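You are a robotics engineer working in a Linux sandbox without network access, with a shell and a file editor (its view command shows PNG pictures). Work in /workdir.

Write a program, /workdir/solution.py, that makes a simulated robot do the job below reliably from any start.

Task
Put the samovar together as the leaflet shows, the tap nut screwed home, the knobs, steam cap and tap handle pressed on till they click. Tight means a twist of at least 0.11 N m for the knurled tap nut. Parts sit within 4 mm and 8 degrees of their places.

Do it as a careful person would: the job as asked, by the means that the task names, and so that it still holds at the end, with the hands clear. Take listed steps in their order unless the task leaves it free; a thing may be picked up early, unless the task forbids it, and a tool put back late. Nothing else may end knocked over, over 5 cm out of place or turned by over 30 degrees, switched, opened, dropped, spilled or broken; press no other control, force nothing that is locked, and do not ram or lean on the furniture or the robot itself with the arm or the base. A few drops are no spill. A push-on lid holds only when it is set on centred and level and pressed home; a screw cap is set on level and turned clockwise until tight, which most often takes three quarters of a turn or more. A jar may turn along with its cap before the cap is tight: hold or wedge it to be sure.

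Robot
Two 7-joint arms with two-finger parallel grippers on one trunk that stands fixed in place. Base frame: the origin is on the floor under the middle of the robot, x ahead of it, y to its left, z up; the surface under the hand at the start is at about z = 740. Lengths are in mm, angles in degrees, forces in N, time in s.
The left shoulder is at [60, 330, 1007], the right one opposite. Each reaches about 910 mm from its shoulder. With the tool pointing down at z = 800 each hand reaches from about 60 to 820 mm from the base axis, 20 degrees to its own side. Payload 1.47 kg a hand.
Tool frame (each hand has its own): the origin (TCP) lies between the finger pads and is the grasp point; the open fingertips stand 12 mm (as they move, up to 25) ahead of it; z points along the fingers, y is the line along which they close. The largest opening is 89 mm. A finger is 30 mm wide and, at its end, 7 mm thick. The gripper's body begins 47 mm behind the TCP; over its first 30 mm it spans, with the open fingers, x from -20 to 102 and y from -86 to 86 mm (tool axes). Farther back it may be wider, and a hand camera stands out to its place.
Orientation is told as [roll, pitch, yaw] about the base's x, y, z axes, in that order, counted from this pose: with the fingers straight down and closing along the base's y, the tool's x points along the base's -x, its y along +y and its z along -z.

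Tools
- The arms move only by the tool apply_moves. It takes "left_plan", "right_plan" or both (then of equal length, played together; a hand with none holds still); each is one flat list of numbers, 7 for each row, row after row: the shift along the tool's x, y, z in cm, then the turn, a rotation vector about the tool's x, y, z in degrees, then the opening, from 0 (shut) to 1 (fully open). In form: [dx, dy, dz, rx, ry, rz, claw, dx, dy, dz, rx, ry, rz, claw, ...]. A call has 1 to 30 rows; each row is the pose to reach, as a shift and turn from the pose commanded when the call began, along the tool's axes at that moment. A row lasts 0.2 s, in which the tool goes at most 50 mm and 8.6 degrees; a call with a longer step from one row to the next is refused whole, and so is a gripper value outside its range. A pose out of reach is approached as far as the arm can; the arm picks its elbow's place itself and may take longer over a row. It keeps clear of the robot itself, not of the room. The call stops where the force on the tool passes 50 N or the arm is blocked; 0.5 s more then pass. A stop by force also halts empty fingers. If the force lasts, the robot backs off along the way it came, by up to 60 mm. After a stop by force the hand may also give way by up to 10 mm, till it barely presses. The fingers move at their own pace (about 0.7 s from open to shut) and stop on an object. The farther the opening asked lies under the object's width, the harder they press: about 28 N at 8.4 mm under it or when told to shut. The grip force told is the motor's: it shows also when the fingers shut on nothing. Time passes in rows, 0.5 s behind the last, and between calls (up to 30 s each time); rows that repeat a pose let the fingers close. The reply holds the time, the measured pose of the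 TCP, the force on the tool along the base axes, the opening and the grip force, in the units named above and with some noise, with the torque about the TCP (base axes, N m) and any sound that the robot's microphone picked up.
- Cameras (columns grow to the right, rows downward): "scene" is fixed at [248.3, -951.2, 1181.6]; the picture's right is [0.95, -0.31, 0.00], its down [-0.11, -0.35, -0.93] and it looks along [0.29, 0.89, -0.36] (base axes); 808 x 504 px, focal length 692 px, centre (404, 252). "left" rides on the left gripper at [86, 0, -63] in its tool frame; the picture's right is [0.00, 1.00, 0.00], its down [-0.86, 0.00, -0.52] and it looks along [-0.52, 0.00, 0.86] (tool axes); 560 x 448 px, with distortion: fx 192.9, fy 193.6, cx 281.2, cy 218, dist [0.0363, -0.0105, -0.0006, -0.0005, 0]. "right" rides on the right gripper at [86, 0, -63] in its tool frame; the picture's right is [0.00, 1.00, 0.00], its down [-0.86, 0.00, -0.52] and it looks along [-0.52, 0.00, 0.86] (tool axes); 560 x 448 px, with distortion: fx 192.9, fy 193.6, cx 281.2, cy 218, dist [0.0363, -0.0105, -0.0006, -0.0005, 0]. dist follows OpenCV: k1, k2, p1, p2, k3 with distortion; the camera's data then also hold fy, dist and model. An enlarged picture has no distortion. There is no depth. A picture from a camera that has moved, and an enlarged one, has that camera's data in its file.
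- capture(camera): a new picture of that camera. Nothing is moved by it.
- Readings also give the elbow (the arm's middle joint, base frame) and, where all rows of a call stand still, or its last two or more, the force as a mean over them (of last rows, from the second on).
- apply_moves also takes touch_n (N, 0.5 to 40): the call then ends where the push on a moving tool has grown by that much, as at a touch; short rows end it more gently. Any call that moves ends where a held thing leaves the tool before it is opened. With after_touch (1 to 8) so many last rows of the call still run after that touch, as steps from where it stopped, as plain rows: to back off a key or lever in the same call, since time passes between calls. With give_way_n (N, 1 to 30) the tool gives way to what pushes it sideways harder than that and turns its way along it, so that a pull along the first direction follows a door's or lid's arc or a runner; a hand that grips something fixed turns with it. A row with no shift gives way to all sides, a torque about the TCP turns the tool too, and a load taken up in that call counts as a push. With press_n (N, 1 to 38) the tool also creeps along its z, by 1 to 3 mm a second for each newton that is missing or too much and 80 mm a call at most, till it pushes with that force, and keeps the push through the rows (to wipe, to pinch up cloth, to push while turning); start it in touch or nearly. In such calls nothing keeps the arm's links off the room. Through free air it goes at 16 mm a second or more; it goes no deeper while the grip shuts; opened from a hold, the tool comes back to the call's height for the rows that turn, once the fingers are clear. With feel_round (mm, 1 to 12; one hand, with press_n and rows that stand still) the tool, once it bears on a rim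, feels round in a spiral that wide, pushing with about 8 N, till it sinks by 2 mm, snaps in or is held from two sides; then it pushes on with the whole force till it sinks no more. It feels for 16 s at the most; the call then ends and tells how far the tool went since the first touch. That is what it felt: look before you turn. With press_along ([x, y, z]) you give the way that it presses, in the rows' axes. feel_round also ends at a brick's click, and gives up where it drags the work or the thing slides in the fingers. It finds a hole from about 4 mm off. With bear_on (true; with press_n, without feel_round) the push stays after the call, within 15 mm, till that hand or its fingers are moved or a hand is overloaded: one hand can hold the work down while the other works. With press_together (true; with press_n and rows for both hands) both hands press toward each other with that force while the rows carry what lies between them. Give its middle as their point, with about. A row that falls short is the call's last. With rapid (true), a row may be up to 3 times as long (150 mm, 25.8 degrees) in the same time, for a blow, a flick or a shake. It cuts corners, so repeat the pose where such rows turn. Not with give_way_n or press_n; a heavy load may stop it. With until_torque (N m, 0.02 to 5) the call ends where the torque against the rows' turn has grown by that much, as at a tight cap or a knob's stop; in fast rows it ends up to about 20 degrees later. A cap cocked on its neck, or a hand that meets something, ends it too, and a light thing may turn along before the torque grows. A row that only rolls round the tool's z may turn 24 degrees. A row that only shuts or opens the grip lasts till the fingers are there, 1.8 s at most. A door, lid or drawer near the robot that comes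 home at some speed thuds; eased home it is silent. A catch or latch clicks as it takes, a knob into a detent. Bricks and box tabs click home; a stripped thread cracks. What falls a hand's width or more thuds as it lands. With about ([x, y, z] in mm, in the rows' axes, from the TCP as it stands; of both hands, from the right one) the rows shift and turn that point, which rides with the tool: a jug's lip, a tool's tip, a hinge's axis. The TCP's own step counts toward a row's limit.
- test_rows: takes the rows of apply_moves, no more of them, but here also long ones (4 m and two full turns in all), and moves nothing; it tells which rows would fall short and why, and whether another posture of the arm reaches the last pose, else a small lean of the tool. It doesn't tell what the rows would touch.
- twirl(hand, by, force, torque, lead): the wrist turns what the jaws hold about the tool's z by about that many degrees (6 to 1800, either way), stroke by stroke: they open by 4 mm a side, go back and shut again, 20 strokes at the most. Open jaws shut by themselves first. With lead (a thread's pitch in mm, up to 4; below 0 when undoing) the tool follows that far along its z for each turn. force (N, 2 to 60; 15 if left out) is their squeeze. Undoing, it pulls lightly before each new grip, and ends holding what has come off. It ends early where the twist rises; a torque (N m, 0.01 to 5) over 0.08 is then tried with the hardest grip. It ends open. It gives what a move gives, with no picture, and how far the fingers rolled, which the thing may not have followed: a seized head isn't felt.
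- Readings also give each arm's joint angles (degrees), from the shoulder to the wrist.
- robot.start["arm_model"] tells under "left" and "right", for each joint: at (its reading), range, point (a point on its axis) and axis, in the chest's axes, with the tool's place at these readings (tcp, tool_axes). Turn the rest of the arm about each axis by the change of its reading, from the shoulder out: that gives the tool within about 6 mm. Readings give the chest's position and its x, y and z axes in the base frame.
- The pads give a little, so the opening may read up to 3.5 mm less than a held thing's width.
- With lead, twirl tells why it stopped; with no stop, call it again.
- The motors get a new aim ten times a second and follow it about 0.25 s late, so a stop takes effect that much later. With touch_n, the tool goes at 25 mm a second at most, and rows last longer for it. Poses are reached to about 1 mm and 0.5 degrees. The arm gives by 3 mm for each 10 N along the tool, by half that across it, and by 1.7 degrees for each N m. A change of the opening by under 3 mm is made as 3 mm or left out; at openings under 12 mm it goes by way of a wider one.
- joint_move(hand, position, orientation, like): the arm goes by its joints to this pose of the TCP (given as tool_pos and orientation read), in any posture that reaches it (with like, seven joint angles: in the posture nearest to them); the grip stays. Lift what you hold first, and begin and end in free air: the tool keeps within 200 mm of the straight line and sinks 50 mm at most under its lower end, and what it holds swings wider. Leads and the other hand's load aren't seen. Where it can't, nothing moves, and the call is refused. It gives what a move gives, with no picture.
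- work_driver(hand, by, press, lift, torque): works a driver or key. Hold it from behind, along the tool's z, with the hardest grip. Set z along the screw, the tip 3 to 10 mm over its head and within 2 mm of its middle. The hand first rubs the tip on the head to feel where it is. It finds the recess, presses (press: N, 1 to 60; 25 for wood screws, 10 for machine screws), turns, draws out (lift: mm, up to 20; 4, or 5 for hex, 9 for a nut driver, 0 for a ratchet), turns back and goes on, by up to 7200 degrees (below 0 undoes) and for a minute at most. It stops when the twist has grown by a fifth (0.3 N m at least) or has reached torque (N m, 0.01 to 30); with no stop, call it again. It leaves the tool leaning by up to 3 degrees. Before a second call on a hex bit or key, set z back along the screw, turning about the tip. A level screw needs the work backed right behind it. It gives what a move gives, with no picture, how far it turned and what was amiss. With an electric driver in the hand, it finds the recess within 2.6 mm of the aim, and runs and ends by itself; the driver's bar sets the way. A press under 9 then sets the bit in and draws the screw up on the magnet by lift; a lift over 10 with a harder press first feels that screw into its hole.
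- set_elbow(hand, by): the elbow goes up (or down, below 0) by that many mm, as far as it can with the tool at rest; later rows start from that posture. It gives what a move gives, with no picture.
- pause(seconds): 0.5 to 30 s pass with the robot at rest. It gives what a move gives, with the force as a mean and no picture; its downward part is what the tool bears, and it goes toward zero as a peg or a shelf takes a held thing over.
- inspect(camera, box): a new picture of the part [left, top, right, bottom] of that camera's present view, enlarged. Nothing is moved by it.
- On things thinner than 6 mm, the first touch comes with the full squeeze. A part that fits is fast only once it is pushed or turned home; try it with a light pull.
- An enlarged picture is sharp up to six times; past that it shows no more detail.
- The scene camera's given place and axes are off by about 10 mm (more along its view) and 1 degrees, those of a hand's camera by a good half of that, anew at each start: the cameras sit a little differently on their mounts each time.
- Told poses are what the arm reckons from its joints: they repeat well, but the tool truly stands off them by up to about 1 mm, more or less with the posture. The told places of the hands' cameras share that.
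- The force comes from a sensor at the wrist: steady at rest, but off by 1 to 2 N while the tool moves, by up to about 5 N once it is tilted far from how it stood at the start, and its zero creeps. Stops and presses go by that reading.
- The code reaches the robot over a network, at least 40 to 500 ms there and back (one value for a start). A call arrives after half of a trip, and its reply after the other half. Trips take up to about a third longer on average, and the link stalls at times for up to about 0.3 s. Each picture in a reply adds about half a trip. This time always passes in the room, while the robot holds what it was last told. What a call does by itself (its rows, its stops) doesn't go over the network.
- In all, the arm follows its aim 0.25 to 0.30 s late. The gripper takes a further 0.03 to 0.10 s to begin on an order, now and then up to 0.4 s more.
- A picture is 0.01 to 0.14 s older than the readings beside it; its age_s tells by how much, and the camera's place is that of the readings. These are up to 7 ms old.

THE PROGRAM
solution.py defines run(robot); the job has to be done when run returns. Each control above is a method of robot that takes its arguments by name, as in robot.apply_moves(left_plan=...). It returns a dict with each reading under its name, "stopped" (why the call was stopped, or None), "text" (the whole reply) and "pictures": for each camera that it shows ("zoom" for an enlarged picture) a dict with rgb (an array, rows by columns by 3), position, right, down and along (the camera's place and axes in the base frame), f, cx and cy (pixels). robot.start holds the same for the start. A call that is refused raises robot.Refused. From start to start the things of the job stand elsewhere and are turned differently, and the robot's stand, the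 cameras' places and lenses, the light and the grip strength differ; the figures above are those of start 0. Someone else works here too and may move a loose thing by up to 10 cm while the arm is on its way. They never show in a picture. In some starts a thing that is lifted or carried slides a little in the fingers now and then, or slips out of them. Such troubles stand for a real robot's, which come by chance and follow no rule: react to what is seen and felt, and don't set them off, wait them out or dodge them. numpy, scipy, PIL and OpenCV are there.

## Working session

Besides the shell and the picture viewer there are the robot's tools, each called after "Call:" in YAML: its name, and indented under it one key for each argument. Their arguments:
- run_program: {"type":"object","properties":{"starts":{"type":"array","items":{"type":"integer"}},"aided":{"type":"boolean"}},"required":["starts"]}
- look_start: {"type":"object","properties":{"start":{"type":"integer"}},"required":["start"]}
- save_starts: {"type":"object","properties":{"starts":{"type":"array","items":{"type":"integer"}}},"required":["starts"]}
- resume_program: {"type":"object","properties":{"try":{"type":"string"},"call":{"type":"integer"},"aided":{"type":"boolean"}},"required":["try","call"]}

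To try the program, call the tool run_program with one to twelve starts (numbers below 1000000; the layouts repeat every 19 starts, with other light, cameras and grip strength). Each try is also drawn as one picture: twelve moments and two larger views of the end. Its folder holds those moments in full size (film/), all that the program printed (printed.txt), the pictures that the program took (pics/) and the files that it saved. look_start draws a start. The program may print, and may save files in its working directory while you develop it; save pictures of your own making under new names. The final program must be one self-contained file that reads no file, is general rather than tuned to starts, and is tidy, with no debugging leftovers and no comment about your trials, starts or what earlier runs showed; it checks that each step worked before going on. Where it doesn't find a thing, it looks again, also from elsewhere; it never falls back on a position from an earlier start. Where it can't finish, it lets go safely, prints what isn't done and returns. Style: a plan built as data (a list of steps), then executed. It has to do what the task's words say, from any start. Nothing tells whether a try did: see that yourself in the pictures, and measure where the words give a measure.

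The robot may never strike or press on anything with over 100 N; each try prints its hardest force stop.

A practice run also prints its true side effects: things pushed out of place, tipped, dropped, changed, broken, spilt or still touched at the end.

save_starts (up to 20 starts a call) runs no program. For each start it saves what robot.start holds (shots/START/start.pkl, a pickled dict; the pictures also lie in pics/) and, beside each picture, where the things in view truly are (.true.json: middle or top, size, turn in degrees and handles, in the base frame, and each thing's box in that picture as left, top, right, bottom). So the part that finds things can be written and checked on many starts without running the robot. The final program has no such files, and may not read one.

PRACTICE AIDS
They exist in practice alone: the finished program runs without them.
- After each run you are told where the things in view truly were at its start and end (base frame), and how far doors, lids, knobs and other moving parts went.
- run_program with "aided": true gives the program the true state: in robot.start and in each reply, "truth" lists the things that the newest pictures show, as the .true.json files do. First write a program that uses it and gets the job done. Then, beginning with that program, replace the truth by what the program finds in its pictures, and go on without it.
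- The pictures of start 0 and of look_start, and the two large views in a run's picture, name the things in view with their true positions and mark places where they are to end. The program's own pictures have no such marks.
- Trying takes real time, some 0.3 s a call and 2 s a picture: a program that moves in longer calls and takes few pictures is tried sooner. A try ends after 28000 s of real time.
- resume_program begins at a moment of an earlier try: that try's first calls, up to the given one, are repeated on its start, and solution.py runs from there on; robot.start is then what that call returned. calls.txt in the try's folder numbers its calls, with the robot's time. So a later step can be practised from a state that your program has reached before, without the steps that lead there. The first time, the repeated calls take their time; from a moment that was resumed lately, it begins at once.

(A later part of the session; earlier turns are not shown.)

```bash
cd /workdir; cat src/i_job.py
```

```text
# ---------------------------------------------------------------- doing the steps

ATTEMPTS = 12
PLACED_MM, PLACED_DEGREES, STRAIGHT_DEGREES = 3.4, 6.5, 2.8
CENTRED_MM = (2.5, 2.9, PLACED_MM, PLACED_MM)
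PECKS = (0.7, 1.6, 2.8)
THREAD_PITCH, STROKE, MOST_STROKES, TIGHT = 2.0, 100, 22, 0.16
CLICK_FORCE, SMALL_PART_N, LARGE_PART_N = 42.0, 2.0, 4.0


class Assembly:
    def __init__(self, robot):
        self.bench = Bench(robot)
        self.troubles = (Trouble, robot.Refused)

    def persist(self, action, *arguments):
        """Do the action; after a trouble, get clear and begin it anew."""
        for attempt in range(ATTEMPTS):
            try:
                if attempt:
                    self.get_clear()
                return action(*arguments)
            except self.troubles as trouble:
                reason = str(trouble)
                print(f"Trouble: {reason}")
        raise Trouble(reason)

    def get_clear(self):
        """Lift the working hand, put by what it holds, and see whether the samovar has moved."""
        bench = self.bench
        for hand in bench.hands:
            start = hand.tool
            if hand not in bench.parked and (hand.creep(20.0, 6.0) or hand.caught):
                hand.move(start, touch_n=8.0, pace=0.1, rest=0)
                if hand.held:
                    hand.held.astray, hand.held = True, None
                hand.open_to(hand.width + 15)
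                hand.play([hand.tool] * 6, give_way_n=3.0)
                hand.creep(60.0, 6.0)
            if hand.cramped:
                bench.unwind(hand)
            if hand.held:
                self.put_by(hand)
        if bench.body in bench.known():
            bench.find_body()

    def prepare(self):
        bench = self.bench
        for hand in bench.hands:
            self.persist(bench.survey, hand)
        self.persist(bench.find_body)
        for thing in bench.things:
            if thing.frame is None:
                with suppress(Trouble):
                    bench.look_for(thing)

    def do(self, step):
        thing = self.persist(self.place, step)
        self.bench.forget_mishaps()
        for work in step.then:
            self.persist(getattr(self, work), step, thing)

    def withdraw(self):
        for hand in self.bench.hands:
            with suppress(Trouble):
                if hand.held:
                    self.persist(self.put_by, hand)
                self.persist(self.bench.park, hand)

    # -------- where a part belongs

    def seat_of(self, step):
        return self.bench.seated(step.on).frame @ step.seat

    def aim(self, step, thing, height):
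        """The pose at that height over the seat that is nearest to how the part is turned now."""
        goal = max(seatings(thing, self.seat_of(step)), key=lambda frame: (frame * thing.frame)[:3, :3].sum())
        return shifted(like(thing, goal), height * EZ)

    def headroom(self, step, thing):
        """How high over its seat the part has to come in, to be clear of the body's rim as well."""
        bottom = thing.at(self.seat_of(step)).cloud[:, 2].min()
        return max(step.hover, self.bench.body.cloud[:, 2].max() + 10 - bottom)

    def proud(self, step, thing):
        """How far the part stands above where it should come to rest."""
        return (thing.centre - thing.at(self.aim(step, thing, step.loose)).centre)[2]

    def sits(self, step, thing):
        goal = thing.at(self.aim(step, thing, step.loose))
        return (np.linalg.norm(thing.centre - goal.centre) < PLACED_MM
                and np.linalg.norm(difference(thing.frame, goal.frame)[3:]) < PLACED_DEGREES)

    # -------- from the tray to the seat

    def place(self, step):
        thing = self.part_for(step)
        if not self.sits(step, thing):
            transfer = self.way_for(step, thing)
            hand = transfer.hand
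            self.pick(transfer)
            self.bring(step, hand, transfer.goal)
            self.set_in(step, hand)
            if not hand.clicks and self.proud(step, thing) < -1.5 and not hand.creep(-7.0, 2.0):
                raise Trouble(f"no seat is felt under the {thing.name}")
            self.let_go(hand)
            if not hand.clicks:
                self.check(step, thing, hand)
        thing.frame, thing.seated, thing.astray = self.seat_of(step), True, False
        return thing

    def part_for(self, step):
        """A loose part of the step's kind; one that was lost over its seat may have dropped into it."""
        bench, seat = self.bench, self.seat_of(step)
        loose = [thing for thing in bench.things if thing.name == step.part and not thing.seated]
        for thing in loose:
            if thing.astray and np.linalg.norm((thing.frame - seat)[:2, 3]) < 40:
                self.study_seat(step, thing, bench.nearest_hand(thing.centre))
            if thing not in bench.known():
                bench.look_for(thing)
        return min(loose, key=lambda thing: np.linalg.norm(thing.centre - seat[:3, 3]))

    def study_seat(self, step, thing, hand):
        """Whether the part is seen in or by its seat; what seems to be sunk into the seat is the bare seat."""
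        thing.frame = seat = self.aim(step, thing, step.loose)
        seen = self.bench.study(thing, hand)
        sunk = self.proud(step, thing) < -3 and np.linalg.norm((thing.frame - seat)[:2, 3]) < PLACED_MM
        thing.astray = sunk or not seen
        self.bench.doubtful = [thing.at(seat).cloud] if thing.astray else []
        return not thing.astray

    def way_for(self, step, thing):
        """A way to take the part to its seat; first it is stood up, or things are rearranged, if need be."""
        bench, seat, headroom = self.bench, self.seat_of(step), self.headroom(step, thing)
        if lies_wrong(thing, seat) and not bench.confirm(thing, thing.frame):
            bench.look_for(thing)
        transfer = bench.perched(thing) and plan_aside(bench, thing, bench.free_spots(thing, thing.centre)[:4])
        if transfer:
            self.pick(transfer)
            self.put_down(transfer.hand, transfer.goal)
        for _ in range(6):
            transfer = plan_advance(bench, thing, seat, headroom)
            if transfer is None or transfer.cost > AWKWARD:
                transfer = plan_detour(bench, thing, seat, headroom, transfer) or plan_clearing(bench, thing)
            if transfer is None:
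                break
            if transfer.thing is thing and self.sits(step, thing.at(shifted(transfer.goal, step.loose * EZ))):
                return transfer
            self.pick(transfer)
            self.put_down(transfer.hand, transfer.goal)
        bench.forget_mishaps()
        thing.astray = True
        raise Trouble(f"no hand can take the {thing.name} to its place")

    def pick(self, transfer):
        """Look at the thing once more from just over it, take it, and feel that it alone comes up."""
        bench, hand, thing = self.bench, transfer.hand, transfer.thing
        thing.frame, tool = like(thing.at(transfer.source), thing.frame), transfer.source @ transfer.grasp
        clear = thing.cloud[:, 2].max() + 14 - lowest(tool, hand_boxes(transfer.opening))
        bench.travel(hand, shifted(tool, clear * EZ), 15.0, transfer.opening)
        seen, doubt = thing.at(thing.frame), 3.0 if tool[2, 2] < -0.9 else 0.7
        spread = [doubt, doubt, 0.05, 0.1, 0.1, 3.0] if thing.lean < 2.5 else [doubt, doubt, 0.3, 1.0, 1.0, 3.0]
        if settle(seen, [hand.look_at(thing.cloud, 14.0)], spread, bench.known(thing), half=2 * doubt) < FOUND:
            thing.astray = True
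            raise Trouble(f"the {thing.name} is no longer where it was")
        tool = like(thing, seen.frame) @ inverse(thing.frame) @ tool
        thing.frame = like(thing, seen.frame)
        hand.move(shifted(tool, (clear - 8) * EZ), tool, touch_n=8.0, rest=1)
        if hand.tool[2, 3] > tool[2, 3] + 3:
            bench.bumps.append(carry(hand.tool, [(0, side * (hand.width / 2 + 5), tip_ahead(hand.width))
                                                 for side in (-1, 1)]))
            thing.astray = True
            raise Trouble(f"something is in the fingers' way at the {thing.name}")
        empty = hand.force[2]
        hand.open_to(0)
        hold = inverse(hand.tool) @ thing.frame
        seen = thing.at(hand.tool @ shifted(hold, -carry(hold, thing.shape.centre)[1] * EY))
        view = hand.look_at(seen.cloud)
        least = FAINT if abs(hand.width - transfer.width + 0.5) < 1.5 else GLIMPSED
        taken = (max(0.6 * transfer.width, transfer.width - 4.5) < hand.width < transfer.width + 2.5
                 and settle(seen, [view], spread, bench.known(thing), half=doubt) > least)
        if taken:
            hand.rise(15)
        if not taken or empty - hand.force[2] > (LARGE_PART_N if thing.name in LARGE_PARTS else SMALL_PART_N):
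            hand.move(view.tool, pace=0.1)
            hand.open_to(transfer.opening)
            hand.shunned.append(tool)
            thing.astray = True
            raise Trouble(f"the fingers missed the {thing.name}, or took more than that")
        hand.held, hand.source, hand.gap = thing, thing.at(thing.frame), view.opening
        hand.hold = inverse(view.tool) @ like(thing, seen.frame)
        hand.follow_load()
        if hand.width < transfer.width - 3.5:
            raise Trouble(f"the fingers have a poor hold on the {thing.name}")

    def follow_slide(self, hand, view):
        """Take note if the view shows that the held part has slid or swung between the pads."""
        thing, others, across = hand.held, self.bench.known(hand.held), view.tool[:3, 1]
        down = unit(across * across[2] - EZ)
        pads = pose(carry(view.tool, (tip_ahead(hand.width) - 8) * EZ), np.c_[np.cross(across, down), across, down])
        still, slid = thing.at(view.tool @ hand.hold), thing.at(view.tool @ hand.hold)
        fit([still], [view], [0.2] * 6, others, reaches=(0.7, 0.4))
        score = settle(slid, [view], [0.5, 0.1, 4.0, 0.2, 4.0, 0.5], others, half=9.0, axes=(down,),
                       turns=[turn(across, angle) for angle in (0, -4, 4, -8, 8, -12, 12)], pivot=pads)
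        if (score > max(GLIMPSED, (likeness(still, [view], others) or 1.0) + 0.09)
                and np.linalg.norm(slid.cloud - still.cloud, axis=1).mean() > 1.0):
            hand.hold = inverse(view.tool) @ like(still, slid.frame)
        thing.frame = hand.tool @ hand.hold

    def see_base(self, step, view):
        """Bring the samovar's place up to date by the thing that the part goes on; tells whether it is seen."""
        return self.bench.see_seated(self.bench.seated(step.on), [view], {"body": 4, "lid": 10}.get(step.on, 0))

    def bring(self, step, hand, goal):
        """Carry the held part over the samovar, and once that is seen, down to where the camera sees the seat."""
        bench, thing, base = self.bench, hand.held, self.bench.seated(step.on)
        over = self.aim(step, thing.at(goal), step.hover) @ inverse(hand.hold)
        side = min((-1, 1), key=lambda side: np.linalg.norm(over[:3, 3] + side * over[:3, 1] - hand.shoulder))
        over = shifted(inverse(base.frame) @ over @ pose(side * step.aside * EY), step.slide)
        depth = self.headroom(step, thing) - step.hover
        bench.travel(hand, shifted(base.frame @ over, depth * EZ))
        seen = depth > 0 and bench.see_samovar([hand.look_at(bench.body.cloud)])
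        if seen:
            hand.go(base.frame @ over, touch_n=8.0)
        if seen or depth == 0:
            rim = carry(base.frame, base.shape.lathes[0].corners(20.0))
            seen |= self.see_base(step, hand.look_at(rim) if step.aside else self.look_ahead(step, hand))
        if not seen:
            raise Trouble(f"the place of the {thing.name} is not to be seen")

    def look_ahead(self, step, hand):
        """A view of the held part and of its seat."""
        thing = hand.held
        view = hand.look_at(np.vstack([thing.cloud, thing.at(self.aim(step, thing, 0)).cloud]),
                            40.0 if thing.name == "fire tube" else 8.0)
        self.follow_slide(hand, view)
        return view

    def line_up(self, step, hand):
        """Bring the held part over its seat, looking again after each move."""
        thing = hand.held
        for _ in range(3):
            if np.abs(difference(self.aim(step, thing, step.hover), thing.frame)).max() < 3.0:
                return
            hand.go(self.aim(step, thing, step.hover) @ inverse(hand.hold), pace=0.4)
            view = self.look_ahead(step, hand)
            if not step.aside:
                self.see_base(step, view)

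    def lower(self, step, hand, force, aside, hop=0.0):
        """Lower the held part gently, a little aside and after a hop; tells whether it got down to its seat."""
        thing = hand.held
        tools = [shifted(self.aim(step, thing, step.loose + height), aside) @ inverse(hand.hold)
                 for height in (self.proud(step, thing) + hop, -3.0)]
        force = force if self.proud(step, thing) < step.guides else 2.5
        hand.move(*[shifted(hand.tool, hop * EZ)] * (hop > 0), *tools, touch_n=force, pace=0.06, rest=0)
        return hand.clicks or self.proud(step, thing) < step.slack

    def set_in(self, step, hand):
        """Lower the held part into its seat; where it catches, try in wider and wider rings round it."""
        thing = hand.held
        for radius in PECKS:
            self.line_up(step, hand)
            if self.lower(step, hand, 3.0, 0.0) or self.lower(step, hand, 8.0, 0.0):
                return
            self.look_ahead(step, hand)
            for angle in (0, 180, 60, 240, 120, 300):
                if self.lower(step, hand, 5.0, radius * turn(EZ, angle)[:, 0], hop=2.5):
                    return
        slide = self.bench.seated(step.on).frame[:3, :3] @ step.slide
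        over = self.aim(step, thing, step.hover) @ inverse(hand.hold)
        hand.go(over, shifted(over, slide), pace=0.3)
        raise Trouble(f"the {thing.name} does not go into its place")

    def let_go(self, hand):
        hand.held = None
        hand.open_to(hand.width + 11)
        hand.rise(30)

    def check(self, step, thing, hand):
        """Look whether the part that was felt to rest in its seat is there; in doubt, from all sides."""
        bench, seat = self.bench, self.aim(step, thing, step.loose)
        thing.frame = seat
        view = hand.look_at(thing.cloud, 12.0)
        score = settle(thing, [view], [2, 2, 0.3, 1, 1, 3], bench.known(thing), half=3.0,
                       turns=yaws(10 * (HOLDS[thing.name].symmetry == 360), 1))
        if score > FOUND and self.sits(step, thing):
            return
        thing.frame = seat
        bench.find_body()
        seat = self.aim(step, thing, step.loose)
        if not self.study_seat(step, thing, hand) and not bench.search_round(thing, (thing.centre, 200)):
            thing.frame = seat
            if score < GLIMPSED:
                raise Trouble(f"the {thing.name} is not seen in its place")
        if not self.sits(step, thing):
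            raise Trouble(f"the {thing.name} does not sit in its place")

    # -------- onto the tray

    def put_down(self, hand, goal):
        bench, thing = self.bench, hand.held
        try:
            bench.travel(hand, shifted(goal, 15 * EZ) @ inverse(hand.hold))
        except Trouble:
            bench.bumps.append(thing.at(goal).centre + grid(40, 10))
            raise
        self.follow_slide(hand, hand.look_at(thing.cloud))
        hand.creep(bench.floor(thing.centre) - thing.cloud[:, 2].min() - 4.0, 2.5)
        self.let_go(hand)
        if thing.lean < 15:
            thing.frame = restings(thing, np.r_[thing.frame[:2, 3], bench.floor(thing.centre)], 15)[0]
        if not bench.study(thing, hand):
            bench.look_for(thing)

    def put_by(self, hand):
        """Put what the hand holds down where and how it was found, or else near there."""
        bench, thing, source = self.bench, hand.held, hand.source
        spots = [bench.under(source)] * int(source.cloud[:, 2].min() < TABLE_Z + 10)
        for spot in spots + bench.free_spots(thing, source.centre):
            goals = restings(source, spot, 45 * (source.lean < 45))
            goals = bench.with_room(thing, goals) or goals[:1]
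            cost, goal = best_put(round_goal(bench, thing, goals[0]), hand, inverse(hand.hold), hand.width, goals,
                                  hand.wrist_angle(source.frame @ inverse(hand.hold)), 20.0)
            if cost < np.inf:
                self.put_down(hand, goal)
                return
        bench.forget_mishaps()
        raise Trouble(f"there is no room to put the {thing.name} down")

    # -------- fastening

    def click(self, _, thing):
        """Press on the part with the shut fingertips, harder and harder, till it is heard to click."""
        bench = self.bench
        if not any(hand.clicks for hand in bench.hands):
            hand, tool = plan_work(bench, thing, thing.shape.height, 0.0)
            bench.travel(hand, shifted(tool, 12 * EZ), opening=0.0)
            rest = hand.force
            if not hand.creep(-22.0, 3.0):
                raise Trouble(f"the {thing.name} is not under the fingertips")
            for _ in range(14):
                push = hand.force - rest
                if hand.clicks or np.linalg.norm(push) > CLICK_FORCE:
                    break
                sink = np.clip((CLICK_FORCE + 2 - np.linalg.norm(push)) * 0.3, 1.0, 5.0)
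                if hand.move(shifted(hand.tool, [*(0.15 * push[:2]), -sink]), pace=0.06):
                    break
            hand.rise(50)
        if not any(hand.clicks for hand in bench.hands):
            raise Trouble(f"the {thing.name} has not clicked")
        for hand in bench.hands:
            hand.clicks = 0

    def screw(self, step, thing):
        """Turn the nut clockwise, stroke by stroke, till the wrist feels that it is tight."""
        bench, width = self.bench, HOLDS[thing.name].width
        hand, tool = plan_work(bench, thing, HOLDS[thing.name].low, width + 10, STROKE)
        grasp = inverse(thing.frame) @ tool

        def at(angle, ahead=0.0):
            return thing.frame @ pose(max(step.loose - thing.sunk - ahead, 0.0) * EZ, turn(EZ, -angle)) @ grasp

        bench.travel(hand, at(0), opening=width + 10)
        for _ in range(MOST_STROKES):
            rest = hand.twist(thing.centre)
            hand.open_to(0)
            if abs(hand.width - width) > 3.0:
                hand.open_to(width + 10)
                raise Trouble(f"the fingers missed the {thing.name}")
            hand.move(*[at(angle, 1.5) for angle in range(5, STROKE + 1, 5)], until_torque=0.09)
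            angle = -difference(hand.tool, tool)[5]
            thing.sunk += THREAD_PITCH * angle / 360
            bench.move_stack(bench.body, pose((hand.tool - at(angle))[:3, 3] * [1, 1, 0]))
            tight = angle < STROKE - 4 or hand.twist(thing.centre) - rest > 0.06
            hand.open_to(width + 10)
            hand.go(*map(at, np.linspace(angle, 0, int(angle / 7.5) + 2)[1:]))
            if np.linalg.norm((hand.tool - at(0))[:2, 3]) > 1.2:
                hand.go(at(0))
            if tight and self.tighten(hand, [at(angle) for angle in range(4, 64, 4)], thing.centre):
                hand.rise(45)
                return
        raise Trouble(f"the {thing.name} does not get tight")

    def tighten(self, hand, tools, axis):
        """Turn on in small steps; tells whether the twist held at more than is asked for."""
        start, opening, rest, twists = hand.tool, hand.opening, hand.twist(axis), [0.0]
        hand.open_to(0)
        for tool in tools:
            hand.move(tool)
            twists.append(hand.twist(axis) - rest)
            if min(twists[-2:]) > TIGHT or len(twists) > 3 and max(twists[-3:]) < 0.06:
                break
        hand.open_to(opening)
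        if np.mean(twists[-2:]) > TIGHT or len(twists) > len(tools) and np.mean(twists[-8:]) > 0.12:
            return True
        hand.go(start)
        return False

    # -------- within the play of the seats

    def adjust(self, thing, motion):
        """Take hold of a seated thing, and move it a little with all that sits on it."""
        bench, hold = self.bench, HOLDS[thing.name]
        hand, tool = plan_work(bench, thing, hold.low + 2, hold.width + 10)
        bench.travel(hand, tool, opening=hold.width + 10)
        hand.open_to(0)
        hand.move(motion @ hand.tool, pace=0.3)
        bench.move_stack(thing, motion)
        hand.open_to(hold.width + 10)
        hand.rise(55)

    def straighten(self, step, _):
        """Turn the thing that the part went on back, if the work on it has turned it in its seat."""
        bench, base = self.bench, self.bench.seated(step.on)
        its_step = next(earlier for earlier in PLAN if earlier.part == step.on)
        for _ in range(3):
            hand = bench.working_hand()
            bench.visit(hand, base.centre, 230, np.clip(hand.wrist_angle(hand.tool), -110, 110))
            if not self.see_base(step, hand.look_at(base.cloud)):
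                break
            angle = difference(self.seat_of(its_step), base.frame)[5]
            if abs(angle) < STRAIGHT_DEGREES:
                return
            self.adjust(base, turned(pose(), base.centre, turn(EZ, angle)))
        raise Trouble(f"the {base.name} is not seen to sit straight")

    def centre(self, _, top):
        """Shift the teapot, if the play of all the seats adds up to put it or the top off the body's axis."""
        bench, pot = self.bench, self.bench.seated("teapot")
        for allowed in CENTRED_MM:
            hand = bench.nearest_hand(pot.centre)
            views = [hand.look_at(np.vstack([bench.body.cloud, top.cloud]))
                     for _ in bench.round_trip(hand, pot.centre, 220)]
            seen = [thing.at(thing.frame) for thing in (bench.body, pot, top)]
            others = seen + [bench.seated("lid")]
            if np.mean([settle(thing, views, [2, 2, 0.3, 0.01, 0.01, 1], others) for thing in seen]) < FOUND:
                break
            offsets = np.array([(thing.frame - seen[0].frame)[:3, 3] for thing in seen[1:]]) * [1, 1, 0]
            if np.linalg.norm(offsets, axis=1).max() < allowed:
                return
            bench.move_stack(pot, seen[1].frame @ inverse(pot.frame))
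            self.adjust(pot, pose(-offsets.mean(0)))
        raise Trouble(f"the {pot.name} is not seen to sit in the middle")


def run(robot):
    assembly, remaining = Assembly(robot), list(PLAN)
    try:
        assembly.prepare()
        while remaining:
            assembly.do(remaining[0])
            remaining.pop(0)
        print("The samovar is put together.")
    except Exception as trouble:
        print(f"Given up: {trouble}.  Not done: {', '.join(step.part for step in remaining)}.")
    assembly.withdraw()
```

```bash
cd /workdir; cat src/e_hand.py; cat dev/dv.py; ls dev; cat build.py
```

```text
# ---------------------------------------------------------------- the hands

FINGERS_DOWN = np.diag([-1.0, 1.0, -1.0])
ROW_MM, ROW_DEGREES, MOST_ROWS = 42.0, 8.2, 26
WRIST_BACK, WRIST_OFFSET, WRIST_LIMIT = 247.0, 76.0, 165.0
ARM_SPAN, ARMS_APART = (165.0, 636.0), 185.0
ELBOW_UP = [0, -35, 0, 120, 0, 90, 0]


class Trouble(Exception):
    """Something did not go as planned."""


class Hand:
    def __init__(self, robot, side):
        self.robot, self.side = robot, side
        self.sign = 1 if side == "left" else -1
        self.reply = robot.start
        self.chest = np.array(robot.start["chest position"], float)
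        self.shoulder, self.other_shoulder = (self.chest + robot.start["arm_model"][arm]["point"][0]
                                              for arm in ("left", "right")[::self.sign])
        self.lens = robot.start["pictures"][side]
        self.mount = Mount(inverse(self.tool) @ told_camera(self.lens), np.ones(3))
        self.opening = FULL_OPENING
        self.held = self.hold = self.gap = self.source = None
        self.clicks = 0
        self.cramped, self.shunned = False, []

    def reading(self, name):
        return np.array(self.reply[f"{self.side}_{name}"], float)

    @property
    def tool(self):
        roll, pitch, yaw = self.reading("orientation")
        return pose(self.reading("tool_pos"), turn(EZ, yaw) @ turn(EY, pitch) @ turn(EX, roll) @ FINGERS_DOWN)

    @property
    def width(self):
        return float(self.reading("gripper_width"))

    @property
    def force(self):
        return self.reading("contact_force")

    @property
    def caught(self):
        """Whether more pulls on the hand than any part weighs."""
        return np.linalg.norm(self.force) > 8.5

    def twist(self, point):
        """The torque on the tool about the upright through that point."""
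        return (self.reading("wrist_torque") + np.cross(self.tool[:3, 3] - point, self.force) / 1000)[2]

    def outward(self, tool):
        away = tool[:3, 3] - self.shoulder
        return unit(away - tool[:3, 2] * (away @ tool[:3, 2]))

    def wrist_angle(self, tool):
        """About where the last joint stands at that pose, counted about the tool's z."""
        return -heading(self.outward(tool) @ tool[:3, :3])

    def wrist(self, tool):
        return tool[:3, 3] - WRIST_BACK * tool[:3, 2] - WRIST_OFFSET * self.outward(tool)

    def strain(self, tool):
        """0 for a pose that the arm takes with ease, rising to infinity out of its reach."""
        arm, angle = self.wrist(tool) - self.shoulder, abs(self.wrist_angle(tool))
        span = np.linalg.norm(arm)
        apart = np.linalg.norm((carry(tool, -WRIST_BACK * EZ) - [self.other_shoulder, self.chest])[:, :2], axis=1).min()
        room = min(min(span, 2 * np.linalg.norm(arm[:2])) - ARM_SPAN[0], 2 * (apart - ARMS_APART))
        if room < 0 or span > ARM_SPAN[1] or angle > WRIST_LIMIT:
            return np.inf
        straight = 40 - angle_between(tool[:3, 2], tool[:3, 3] - self.shoulder)
        missed = sum(np.abs(np.delete(difference(tool, aim), 2)).max() < 35 for aim in self.shunned)
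        return (max(0, span - ARM_SPAN[1] + 25) / 10 + max(0, 55 - room) / 10
                + max(0, angle - 135) / 20 + max(0, straight) / 3 + 10 * missed)

    def least_height(self, tool):
        """How high the tool has to pass that place, for the wrist to keep away from the shoulder."""
        arm = self.wrist(tool) - self.shoulder
        square = (ARM_SPAN[0] + 35) ** 2 - arm[:2] @ arm[:2]
        return tool[2, 3] - arm[2] + np.sqrt(square) if square > 0 else TABLE_Z

    def note(self, reply):
        self.reply = reply
        self.clicks += any(line.startswith("heard") and ("snap" in line or "click" in line)
                           for line in reply["text"].splitlines())
        self.follow_load()
        return reply["stopped"]

    def follow_load(self):
        if self.held:
            self.held.frame = self.tool @ self.hold
            if self.width < min(self.gap / 2, 5.0):
                lost, self.held = self.held, None
                lost.astray = True
                raise Trouble(f"the {lost.name} slipped out of the fingers")

    def rows(self, tools):
        back = inverse(self.tool)
        return [float(value) for tool in tools for value in (
            *(back @ tool)[:3, 3] / 10, *rotvec((back @ tool)[:3, :3]), self.opening / FULL_OPENING)]

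    def play(self, tools, **options):
        return self.note(self.robot.apply_moves(**{f"{self.side}_plan": self.rows(tools)}, **options))

    def move(self, *waypoints, rest=2, pace=1.0, **options):
        """Go through the waypoints in straight lines; tells why the move was stopped, if it was."""
        tools, last = [], self.tool
        for waypoint in waypoints:
            step = difference(waypoint, last)
            count = int(max(np.linalg.norm(step[:3]) / ROW_MM, np.linalg.norm(step[3:]) / ROW_DEGREES) / pace) + 1
            tools += [nudged(last, step * (k + 1) / count) for k in range(count)]
            last = waypoint
        while tools:
            turned = [np.linalg.norm(difference(tool, self.tool)[3:]) > 165 for tool in tools[:MOST_ROWS]]
            count = turned.index(True) if any(turned) else len(turned)
            batch, tools = tools[:count], tools[count:]
            stopped = self.play(batch + batch[-1:] * (0 if tools else rest), **options)
            if stopped:
                return stopped
            if tools:
                tools.insert(0, batch[-1])
        return None

    def go(self, *waypoints, near=3.0, **options):
        """A move through free air, which has to end that near to its aim.  A light touch counts if felt twice."""
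        for again, way in enumerate((waypoints, waypoints[-1:])):
            stopped = self.move(*way, **options)
            if stopped and (again or "touch_n" not in options):
                self.shunned.append(waypoints[-1])
                raise Trouble(f"the {self.side} hand was {stopped}")
            if np.abs(difference(self.tool, way[-1])).max() < near:
                return
        self.cramped = True
        self.shunned.append(waypoints[-1])
        raise Trouble(f"the {self.side} hand fell short of its aim")

    @property
    def wound_up(self):
        return self.cramped or abs(self.reading("joint angles")[0]) > 120

    def unwind(self):
        """Lift the hand high, if need be away from the trunk, and take the arm to an easy posture by its joints."""
        rest, self.cramped = self.shoulder + [290, self.sign * 130, 110], False
        for way in (EZ, EZ + self.sign * EY, EZ + EX, EZ):
            self.move(shifted(self.tool, (rest[2] - self.tool[2, 3]) * way), pace=0.4)
        if self.tool[2, 3] > rest[2] - 50:
            self.note(self.robot.joint_move(hand=self.side, position=rest.tolist(), like=ELBOW_UP,
                                            orientation=[0, 0, heading(self.shoulder - rest)]))

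    def creep(self, height, force):
        """Go slowly up, or down if the height is negative, till the hand or its load meets that force."""
        return self.move(shifted(self.tool, height * EZ), touch_n=force, pace=0.1, rest=0)

    def rise(self, height):
        self.move(shifted(self.tool, height * EZ), pace=0.4, rest=1)

    def open_to(self, opening):
        self.opening = float(np.clip(opening, 0, FULL_OPENING))
        self.play([self.tool])

    def way_to(self, goal):
        """Poses from here to the goal, with the wrist turning the way that its range allows."""
        start = self.tool
        joint = -self.sign * self.reading("joint angles")[6]
        now = joint + wrapped(self.wrist_angle(start) - joint)
        lean = rotvec(swing(start[:3, 2], goal[:3, 2]))
        roll = heading(goal[:3, 0] @ turn(lean, 1.0) @ start[:3, :3])
        roll += 360 * round((self.wrist_angle(goal) - now - roll) / 360)
        shift = goal[:3, 3] - start[:3, 3]
        count = int(max(np.linalg.norm(shift[:2]) / 30, np.hypot(roll, np.linalg.norm(lean)) / (ROW_DEGREES - 0.2))) + 1
        return [pose(start[:3, 3] + s * shift, turn(lean, s) @ start[:3, :3] @ turn(EZ, s * roll))
                for s in np.linspace(0, 1, count + 1)]

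    def picture(self, box):
        return self.robot.inspect(camera=self.side, box=[int(round(v)) for v in box])["pictures"]["zoom"]

    def look_round(self):
        """The camera's whole view ahead of the fingers, twice enlarged."""
        boxes = [(x, y, x + 288, y + 230) for x, y in product((0, 272), (0, 120))]
        return View(stitched([self.picture(box) for box in boxes]), self.mount, self.width)

    def look_at(self, points, margin=8.0):
        """An enlarged view that holds the points."""
        seen = local(self.tool @ self.mount.told @ self.mount.error, points)
        seen[:, 2] = np.maximum(seen[:, 2], 30)
        size = np.array(self.lens["rgb"].shape[1::-1])
        pixels = np.clip([self.lens["cx"], self.lens["cy"]] + self.lens["f"] * seen[:, :2] / seen[:, 2:], 0, size)
        extent = np.ptp(pixels, axis=0) + 2 * margin * self.lens["f"] / seen[:, 2].mean()
        half = size / 2 * np.clip((extent / size).max(), 1 / 6, 1)
        middle = np.clip((pixels.min(0) + pixels.max(0)) / 2, half, size - half)
        return View(self.picture([*(middle - half), *(middle + half)]), self.mount, self.width)

    def viewpoint(self, point, distance, wrist, pitch=10.0, aside=0.0):
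        """The pose from which the camera looks down on a point, with the wrist about at that angle."""
        rotation = turn(EZ, heading(point - self.shoulder) + 180 - wrist) @ turn(EY, pitch) @ FINGERS_DOWN
        eye = point - rotation @ (distance * unit(np.array([-0.35, 0, 1])) + aside * EY)
        best = pose(eye - rotation @ self.mount.told[:3, 3], rotation)
        inward = unit((self.shoulder - point) * [1, 1, 0])
        pull = min(range(-200, 400, 20), key=lambda pull: self.strain(shifted(best, pull * inward)) + abs(pull) / 25)
        return shifted(best, pull * inward)


import pickle,glob,sys,time,json
for _f in sorted(glob.glob('/workdir/src/*.py')): exec(compile(open(_f).read(),_f,'exec'))
np.set_printoptions(suppress=True,precision=2,linewidth=200)
_a=np.arctan2(.5171,.8559)
NOM=pose([86.2,0,-63.4],np.array([[0,1,0],[-np.cos(_a),0,-np.sin(_a)],[-np.sin(_a),0,np.cos(_a)]]).T)
def draw(view,things,S=1,gamma=.7):
    im=(255*(view.rgb/255.)**gamma).astype('u1'); im=cv2.resize(im,None,fx=S,fy=S,interpolation=cv2.INTER_CUBIC)
    for t in things:
        P,n,o=view.edges_of(t,things)
        for q,oo in zip((view.pixels(P)+.5)*S-.5,o): cv2.circle(im,(int(q[0]*16),int(q[1]*16)),14,(0,255,0) if oo else (255,0,255),-1,cv2.LINE_AA,4)
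    return im
def sheet(ims,cols,out='/workdir/v/a.jpg',w=None):
    if w: ims=[cv2.resize(i,(w,int(i.shape[0]*w/i.shape[1])),interpolation=cv2.INTER_AREA) for i in ims]
    H=max(i.shape[0] for i in ims); W=max(i.shape[1] for i in ims)
    A=np.zeros((H*((len(ims)+cols-1)//cols),W*cols,3),'u1')
    for k,i in enumerate(ims): A[k//cols*H:k//cols*H+i.shape[0],k%cols*W:k%cols*W+i.shape[1]]=i
    cv2.imwrite(out,A[...,::-1],[1,90])
NAMES={'copper drip bowl':'bowl','tap cone':'cone','wooden handle grip':'grip','copper fire tube':'tube','charcoal basket':'basket','samovar lid':'lid','samovar crown':'crown','china teapot':'teapot','tea strainer':'strainer','china teapot lid':'potlid','knurled tap nut':'nut','tap handle':'handle','black lid knob':'knob','samovar body':'body'}
TN={'copper drip bowl':'drip bowl','tap cone':'tap cone','wooden handle grip':'grip','copper fire tube':'fire tube','charcoal basket':'basket','samovar lid':'lid','samovar crown':'crown','china teapot':'teapot','tea strainer':'strainer','china teapot lid':'teapot lid','knurled tap nut':'tap nut','tap handle':'tap handle','black lid knob':'knob','samovar body':'body'}
def mkview(d):
    v=View.__new__(View); vars(v).update(d); v.mount=Mount(**{'balance':np.ones(3),**d['mount']})
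    if 'png' in d: v.rgb=cv2.imdecode(d['png'],1); v.size=np.array(v.rgb.shape[1::-1]); v.wobble=np.zeros(6)
    v.tones=cv2.GaussianBlur(5*(v.rgb+np.float32(10))**0.7,(0,0),0.9); v._edge_distances=v._colours=None; return v
def loadsv(s):
    D=pickle.load(open(f'/tmp/sv{s}.pkl','rb')); D['views']=[[mkview(v) for v in vs] for vs in D['views']]
    D['things']=[Thing(n,SHAPES[n],f) for n,f in D['things'] if f is not None]; return D
def loadpk(f):
    d=pickle.load(open(f,'rb')); v=mkview(d); return v,Thing(d['name'],SHAPES[d['name']],d['after']),[Thing(n,SHAPES.get(n,FITTINGS),f) for n,f in d['others']],d
def crop(v,c,half,things=(),W=200):
    S=3; im=draw(v,things,S); p=v.pixels(np.array(c,float))*S; h=half*v.scale(np.array(c,float))*S
    return cv2.warpAffine(im,np.array([[W/2/h,0,W/2-p[0]*W/2/h],[0,W/2/h,W/2-p[1]*W/2/h]]),(W,W))
def loadstate(d,call=None):
    class R: Refused=ValueError
    d='/workdir/runs/'+d; R.start=pickle.load(open(d+'/rec.pkl','rb'))[0]; A=Assembly(R); b=A.bench
    call=call or min(int(f.split('state')[-1][:-4]) for f in glob.glob(d+'/state*.pkl')); S=pickle.load(open(f'{d}/state{call}.pkl','rb'))
    for t,s in zip(b.things+[b.fittings],S['things']): t.frame,t.seated,t.astray=s
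    vars(b).update(S['bench']); b.parked={h for h in b.hands if h.side in S['parked']}
    for h,x in zip(b.hands,S['hands']): vars(h.mount).update(x['mount']); h.opening=x['opening']; h.reply=x['reply']
    return A
def topview(b,x0=150,x1=950,y0=-560,y1=560,S=1):
    im=np.full((int((x1-x0)*S),int((y1-y0)*S),3),255,'u1'); P=b.cloud(); P=P[np.argsort(P[:,2])]
    C=cv2.applyColorMap(np.clip(np.sqrt(np.maximum(P[:,2]-740,0))*16,0,255).astype('u1')[:,None],cv2.COLORMAP_TURBO)[:,0,::-1]
    for p,c in zip(P,C): cv2.circle(im,(int((y1-p[1])*S),int((x1-p[0])*S)),1,c.tolist(),-1)
    return im
def zooms(d):
    "call number -> picture loader"
    d='/workdir/runs/'+d; rec=pickle.load(open(d+'/rec.pkl','rb'))[1]
    fs=sorted(glob.glob(d+'/pics/*_zoom.json'),key=lambda f:int(f.split('/')[-1].split('_')[0])); ins=[r for r in rec if r[1]=='inspect']
    return {r[0]:(f,r[2]['camera'],r[3].get('truth')) for r,f in zip(ins,fs)}
def zpic(z):
    p=json.load(open(z[0])); p['rgb']=cv2.imread(z[0][:-4]+'png')[...,::-1]; return p
def bodyviews(d):
    A=loadstate(d); b=A.bench; Z=zooms(d); c0=min(int(f.split('state')[-1][:-4]) for f in glob.glob('/workdir/runs/'+d+'/state*.pkl'))
    import re
    c=[int(re.match(r'\[(\d+)',l)[1]) for l in open('/workdir/runs/'+d+'/log.txt') if 'search body' in l][0]
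    cs=[k for k in Z if k<=c][-8:]; h=b.hands[Z[cs[0]][1]=='right']
    tr=[q for k in cs for q in Z[k][2] or [] if q['name']=='samovar body']
    return A,[View(stitched([zpic(Z[k]) for k in cs[i:i+4]]),h.mount,88.8) for i in (0,4)],tr[0] if tr else None
def viewsat(d,call,n,whole=False):
    "bench state before that call, and the last n views up to it"
    cs=sorted(int(f.split('state')[-1][:-4]) for f in glob.glob('/workdir/runs/'+d+'/state*.pkl')); A=loadstate(d,max(c for c in cs if c<=call))
    Z=zooms(d); ks=[k for k in Z if k<=call][-n*(4 if whole else 1):]; h=A.bench.hands[Z[ks[0]][1]=='right']
    P=[stitched([zpic(Z[k]) for k in ks[i:i+4]]) for i in range(0,len(ks),4)] if whole else [zpic(Z[k]) for k in ks]
    return A,[View(p,h.mount,88.8) for p in P],Z[ks[-1]][2]
baskettest.py
bias.py
body.py
centretest.py
debug.py
drops.py
droptest.py
droptest2.py
dv.py
ed.py
elbow.py
f.sh
fallen.py
frames.pkl
g.sh
h.sh
held.py
lifts.py
main.py
margins.py
meas.py
moved.py
pecks.py
plan2.py
plantest.py
prof0.py
recover.py
replay.py
sb.py
seat.py
slidetest.py
slips.py
span.py
stackoff.py
state.pkl
svtest.py
xlib.py
# build.py [clean] | [main.py [run_dir call]]
import sys,glob,pickle,base64,re
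s=''.join(open(f).read() for f in sorted(glob.glob('/workdir/src/*.py'))); a=sys.argv[1:]
if a!=['clean']:
    s+=open('/workdir/dev/debug.py').read()
    if len(a)>1:
        st=pickle.load(open(f'/workdir/runs/{a[1]}/rec.pkl','rb'))[0]
        for p in st['pictures'].values(): p['rgb']=p['rgb'].shape
        s+='STATE=%r,%r\n'%(base64.b64encode(open(f'/workdir/runs/{a[1]}/state{a[2]}.pkl','rb').read()),base64.b64encode(pickle.dumps(st)))
    if a: s+=open(a[0]).read()
compile(s,'solution.py','exec'); open('/workdir/solution.py','w').write(s)
```

```bash
cd /workdir; ls runs/032_start224/pics | sort -n | head -70 | tr '\n' ' '; head -70 runs/032_start224/calls.txt | cut -c1-140; cat dev/svtest.py; cat dev/debug.py
```

```text
000_left.json 000_left.png 000_right.json 000_right.png 000_scene.json 000_scene.png 004_zoom.json 004_zoom.png 006_zoom.json 006_zoom.png 007_zoom.json 007_zoom.png 008_zoom.json 008_zoom.png 009_zoom.json 009_zoom.png 012_zoom.json 012_zoom.png 013_zoom.json 013_zoom.png 014_zoom.json 014_zoom.png 015_zoom.json 015_zoom.png 017_zoom.json 017_zoom.png 018_zoom.json 018_zoom.png 019_zoom.json 019_zoom.png 020_zoom.json 020_zoom.png 023_zoom.json 023_zoom.png 024_zoom.json 024_zoom.png 025_zoom.json 025_zoom.png 026_zoom.json 026_zoom.png 030_zoom.json 030_zoom.png 032_zoom.json 032_zoom.png 033_zoom.json 033_zoom.png 035_zoom.json 035_zoom.png 036_zoom.json 036_zoom.png 038_zoom.json 038_zoom.png 039_zoom.json 039_zoom.png 040_zoom.json 040_zoom.png 041_zoom.json 041_zoom.png 044_zoom.json 044_zoom.png 045_zoom.json 045_zoom.png 046_zoom.json 046_zoom.png 047_zoom.json 047_zoom.png 049_zoom.json 049_zoom.png 050_zoom.json 050_zoom.png 1 3.5 s apply_moves
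2 6.2 s apply_moves
3 6.3 s inspect
4 8.0 s apply_moves
5 8.1 s inspect
6 8.3 s inspect
7 8.5 s inspect
8 8.7 s inspect
9 12.2 s apply_moves
10 12.3 s inspect
11 12.5 s inspect
12 12.7 s inspect
13 12.8 s inspect
14 16.6 s apply_moves
15 16.7 s inspect
16 16.9 s inspect
17 17.0 s inspect
18 17.2 s inspect
19 20.8 s apply_moves
20 20.9 s inspect
21 21.0 s inspect
22 21.2 s inspect
23 21.4 s inspect
24 54.1 s apply_moves
25 56.8 s apply_moves
26 56.9 s inspect
27 58.9 s apply_moves
28 59.0 s inspect
29 59.2 s inspect
30 59.3 s inspect
31 59.5 s inspect
32 63.0 s apply_moves
33 63.1 s inspect
34 63.3 s inspect
35 63.5 s inspect
36 63.7 s inspect
37 67.4 s apply_moves
38 67.5 s inspect
39 67.7 s inspect
40 67.9 s inspect
41 68.0 s inspect
42 71.6 s apply_moves
43 71.7 s inspect
44 71.9 s inspect
45 72.0 s inspect
46 72.2 s inspect
47 105.9 s apply_moves
48 106.0 s inspect
49 106.2 s inspect
50 106.4 s inspect
51 106.6 s inspect
52 110.7 s apply_moves
53 110.8 s inspect
54 111.0 s inspect
55 111.2 s inspect
56 111.3 s inspect
57 142.7 s apply_moves
58 144.9 s apply_moves
59 145.1 s inspect
60 145.2 s inspect
61 145.4 s inspect
62 145.6 s inspect
63 149.7 s apply_moves
64 149.8 s inspect
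65 150.0 s inspect
66 150.1 s inspect
67 150.3 s inspect
68 154.4 s apply_moves
69 154.5 s inspect
70 154.7 s inspect
exec(open('/workdir/dev/replay.py').read())
for s in sys.argv[1:]:
    R=Replay(f'/workdir/runs/013_start{s}'); A=Assembly(R); b=A.bench; V=[]; S={}
    _s=globals().setdefault('_s0',search)
    def search(thing,views,*a):
        r=_s(thing,views,*a); V.append(views); S[thing]=([x[0] for x in r],terr(thing.at(r[0][1]),R.truth)[0] if r else 0,views); return r
    t=time.time(); A.prepare(); print('==',s,'%.0fs'%(time.time()-t),*[difference(h.mount.error,pose()) for h in b.hands])
    for t in b.things:
        if t.frame is None: print('  MISSING',t.name,np.array(S[t][0][:3])); continue
        e=terr(t,R.truth); l=likeness(t,S[t][2],b.known(t))
        if np.linalg.norm(e[0][:2])>1.6 or abs(e[0][2])>2 or S[t][0][0]<.58: print('  ',t.name,np.array(S[t][0][:3]),S[t][1],'->%.2f'%l,e[0],'lean %.0f/%d'%(t.lean,e[1]))
    for v in sum(V,[]): v._edge_distances=v._colours=None; v.tones=None
    pickle.dump(dict(trays=b.trays,things=[(t.name,t.frame) for t in b.things],views=[[{**vars(v),'mount':vars(v.mount)} for v in vs] for vs in (V[0],V[-2],V[-1])],truth=R.truth),open(f'/tmp/sv{s}.pkl','wb'))


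# ======== development wrapper (not part of the final program)
import pickle, time, sys, base64, traceback
np.set_printoptions(suppress=True, precision=2, linewidth=200)
class DBG: rec=[]; calls=0; t0=time.time(); f=None; n=0; truth=None; A=None; t=0
def log(*a):
    if DBG.f is None: DBG.f=open('log.txt','w')
    print(f'[{DBG.calls} {DBG.t:.0f}s r{time.time()-DBG.t0:.0f}]',*a,file=DBG.f,flush=True)
TN={'copper drip bowl':'drip bowl','tap cone':'tap cone','wooden handle grip':'grip','copper fire tube':'fire tube','charcoal basket':'basket','samovar lid':'lid','samovar crown':'crown','china teapot':'teapot','tea strainer':'strainer','china teapot lid':'teapot lid','knurled tap nut':'tap nut','tap handle':'tap handle','black lid knob':'knob','samovar body':'body'}
class Spy:
    def __init__(s,r): s.r=r; s.start=r.start; s.Refused=r.Refused
    def __getattr__(s,n):
        def f(**k):
            r=getattr(s.r,n)(**k); DBG.calls+=1; DBG.t=r.get('t',DBG.t)
            if r.get('truth'): DBG.truth=r['truth']
            DBG.rec.append((DBG.calls,n,k,{a:b for a,b in r.items() if a!='pictures'}))
            if n not in('inspect','capture'):
                h='left' if 'left_plan' in k or k.get('hand')=='left' else 'right'
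                ex=[l for l in r['text'].split('\n') if not l.startswith(('left_','right_','chest','t:')) and 'joints allow' not in l]
                o={a:(b if np.isscalar(b) else '.') for a,b in k.items() if not a.endswith('_plan')}
                if h+'_tool_pos' in r: log('   ',h[0],len(k.get(h+'_plan',[]))//7,o or '',r[h+'_tool_pos'],r[h+'_orientation'],'F',r[h+'_contact_force'],'Tz',r[h+'_wrist_torque'][2],'w',r[h+'_gripper_width'],r[h+'_grip_force'],'j7',r[h+'_joint angles'][6],'|'.join(ex))
                else: log('   ',n,'|'.join(ex))
            return r
        return f
def draw(view,things,gamma=.7):
    im=(255*(view.rgb/255.)**gamma).astype('u1')
    for t in things[0]:
        P,n,o=view.edges_of(t,things[1])
        for q,oo in zip(view.pixels(P),o): cv2.circle(im,(int(q[0]*16),int(q[1]*16)),14,(0,255,0) if oo else (255,0,255),-1,cv2.LINE_AA,4)
    return im
def terr(t):
    c=t.centre if t.name!='body' else carry(t.frame,[0,-54,75])
    L=[(c-q['centre'],q['tilt'],q['yaw']) for q in DBG.truth or [] if TN.get(q['name'])==t.name]
    return min(L,key=lambda e:np.linalg.norm(e[0]),default='')
_settle=settle
def settle(thing,views,spread,others=(),**k):
    b=thing.frame; s=_settle(thing,views,spread,others,**k); who=sys._getframe(1).f_code.co_name
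    if who!='search':
        DBG.n+=1; name=f'o{DBG.calls:03d}_{DBG.n}_{who}_{thing.name.replace(" ","")}'
        log('  see',who,thing.name,round(s,2),'moved',difference(thing.frame,b),'at',thing.frame[:3,3],'lean %.1f'%thing.lean,'err',terr(thing))
        cv2.imwrite(name+'.jpg',draw(views[-1],([thing],others))[...,::-1])
        v=views[-1]; pickle.dump(dict(png=cv2.imencode('.jpg',v.rgb,[1,97,cv2.IMWRITE_JPEG_SAMPLING_FACTOR,cv2.IMWRITE_JPEG_SAMPLING_FACTOR_444])[1],f=v.f,middle=v.middle,told=v.told,mount=vars(v.mount),opening=v.opening,name=thing.name,before=b,after=thing.frame,spread=spread,k=k,others=[(o.name,o.frame) for o in others],truth=DBG.truth),open(name+'.pk','wb'))
    return s
_search=search
def search(thing,*a):
    r=_search(thing,*a); log('  search',thing.name,np.array([x[0] for x in r[:4]]),*((r[0][1][:3,3],'lean %.0f'%thing.at(r[0][1]).lean,terr(thing.at(r[0][1]))) if r else ())); return r
_pt=plan_transfer
def plan_transfer(bench,thing,*a,**k):
    return _pt(bench,thing,*a,**k)
def snapshot(tag):
    b=DBG.A.bench
    S=dict(things=[(t.frame,t.seated,t.astray) for t in b.things+[b.fittings]],bench={k:v for k,v in vars(b).items() if k not in('things','hands','body','parked','fittings')},parked=[h.side for h in b.parked],calls=DBG.calls,
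       hands=[dict(mount=vars(h.mount),opening=h.opening,reply={k:v for k,v in h.reply.items() if k not in('pictures','truth')}) for h in b.hands])
    pickle.dump(S,open(f'state{DBG.calls}.pkl','wb')); log('== state',tag)
def restore(robot,path,start):
    S=pickle.loads(base64.b64decode(path)); st=pickle.loads(base64.b64decode(start))
    for p in st['pictures'].values(): p['rgb']=np.zeros(p['rgb'],'u1')
    robot.start=st; A=DBG.A=Assembly(robot); b=A.bench; DBG.calls=S['calls']
    for t,s in zip(b.things+[b.fittings],S['things']): t.frame,t.seated,t.astray=s
    vars(b).update(S['bench']); b.parked={h for h in b.hands if h.side in S['parked']}
    for h,d in zip(b.hands,S['hands']):
        vars(h.mount).update(d['mount']); h.opening=d['opening']; h.reply=d['reply']
    return A
def _wrap(name):
    g=getattr(Assembly,name)
    def f(self,*a,**k):
        DBG.A=self
        if name=='do': snapshot(a[0].part); log('mounts',*[difference(h.mount.error,pose()) for h in self.bench.hands]) if a[0] is PLAN[0] else 0
        if name=='pick': w=a[0]; log('  plan',w.thing.name,w.hand.side,'cost %.1f tilt %.0f>%.0f open %.0f'%(w.cost,*[angle_between((f@w.grasp)[:3,2],-EZ)*np.sign((f@w.grasp)[2,0]) for f in (w.thing.frame,w.goal)],w.opening),'to',w.goal[:3,3])
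        if name=='follow_slide': h0=a[0].hold
        try: r=g(self,*a,**k)
        except self.troubles as e:
            if name in('place','click','screw','put_by','prepare','straighten'): log('!! trouble in',name,e)
            raise
        except Exception:
            if name in('do','prepare'): log(traceback.format_exc()); print(traceback.format_exc()[-700:])
            raise
        if name=='set_in': log('  set',a[0].part,'proud %.2f'%self.proud(a[0],a[1].held))
        if name=='follow_slide' and h0 is not a[0].hold: c=pose(a[0].held.shape.centre); log('!  slid',a[0].held.name,difference(a[0].hold@c,h0@c))
        return r
    setattr(Assembly,name,f)
for _n in ('do','pick','set_in','place','click','screw','put_by','prepare','follow_slide','straighten'): _wrap(_n)
_run=run
def run(robot):
    start=robot.start
    try: main(Spy(robot))
    except Exception: log(traceback.format_exc()); print(traceback.format_exc()[-900:])
    if DBG.A: snapshot('end')
    pickle.dump((start,DBG.rec),open('rec.pkl','wb'))
def main(robot): _run(robot)
```

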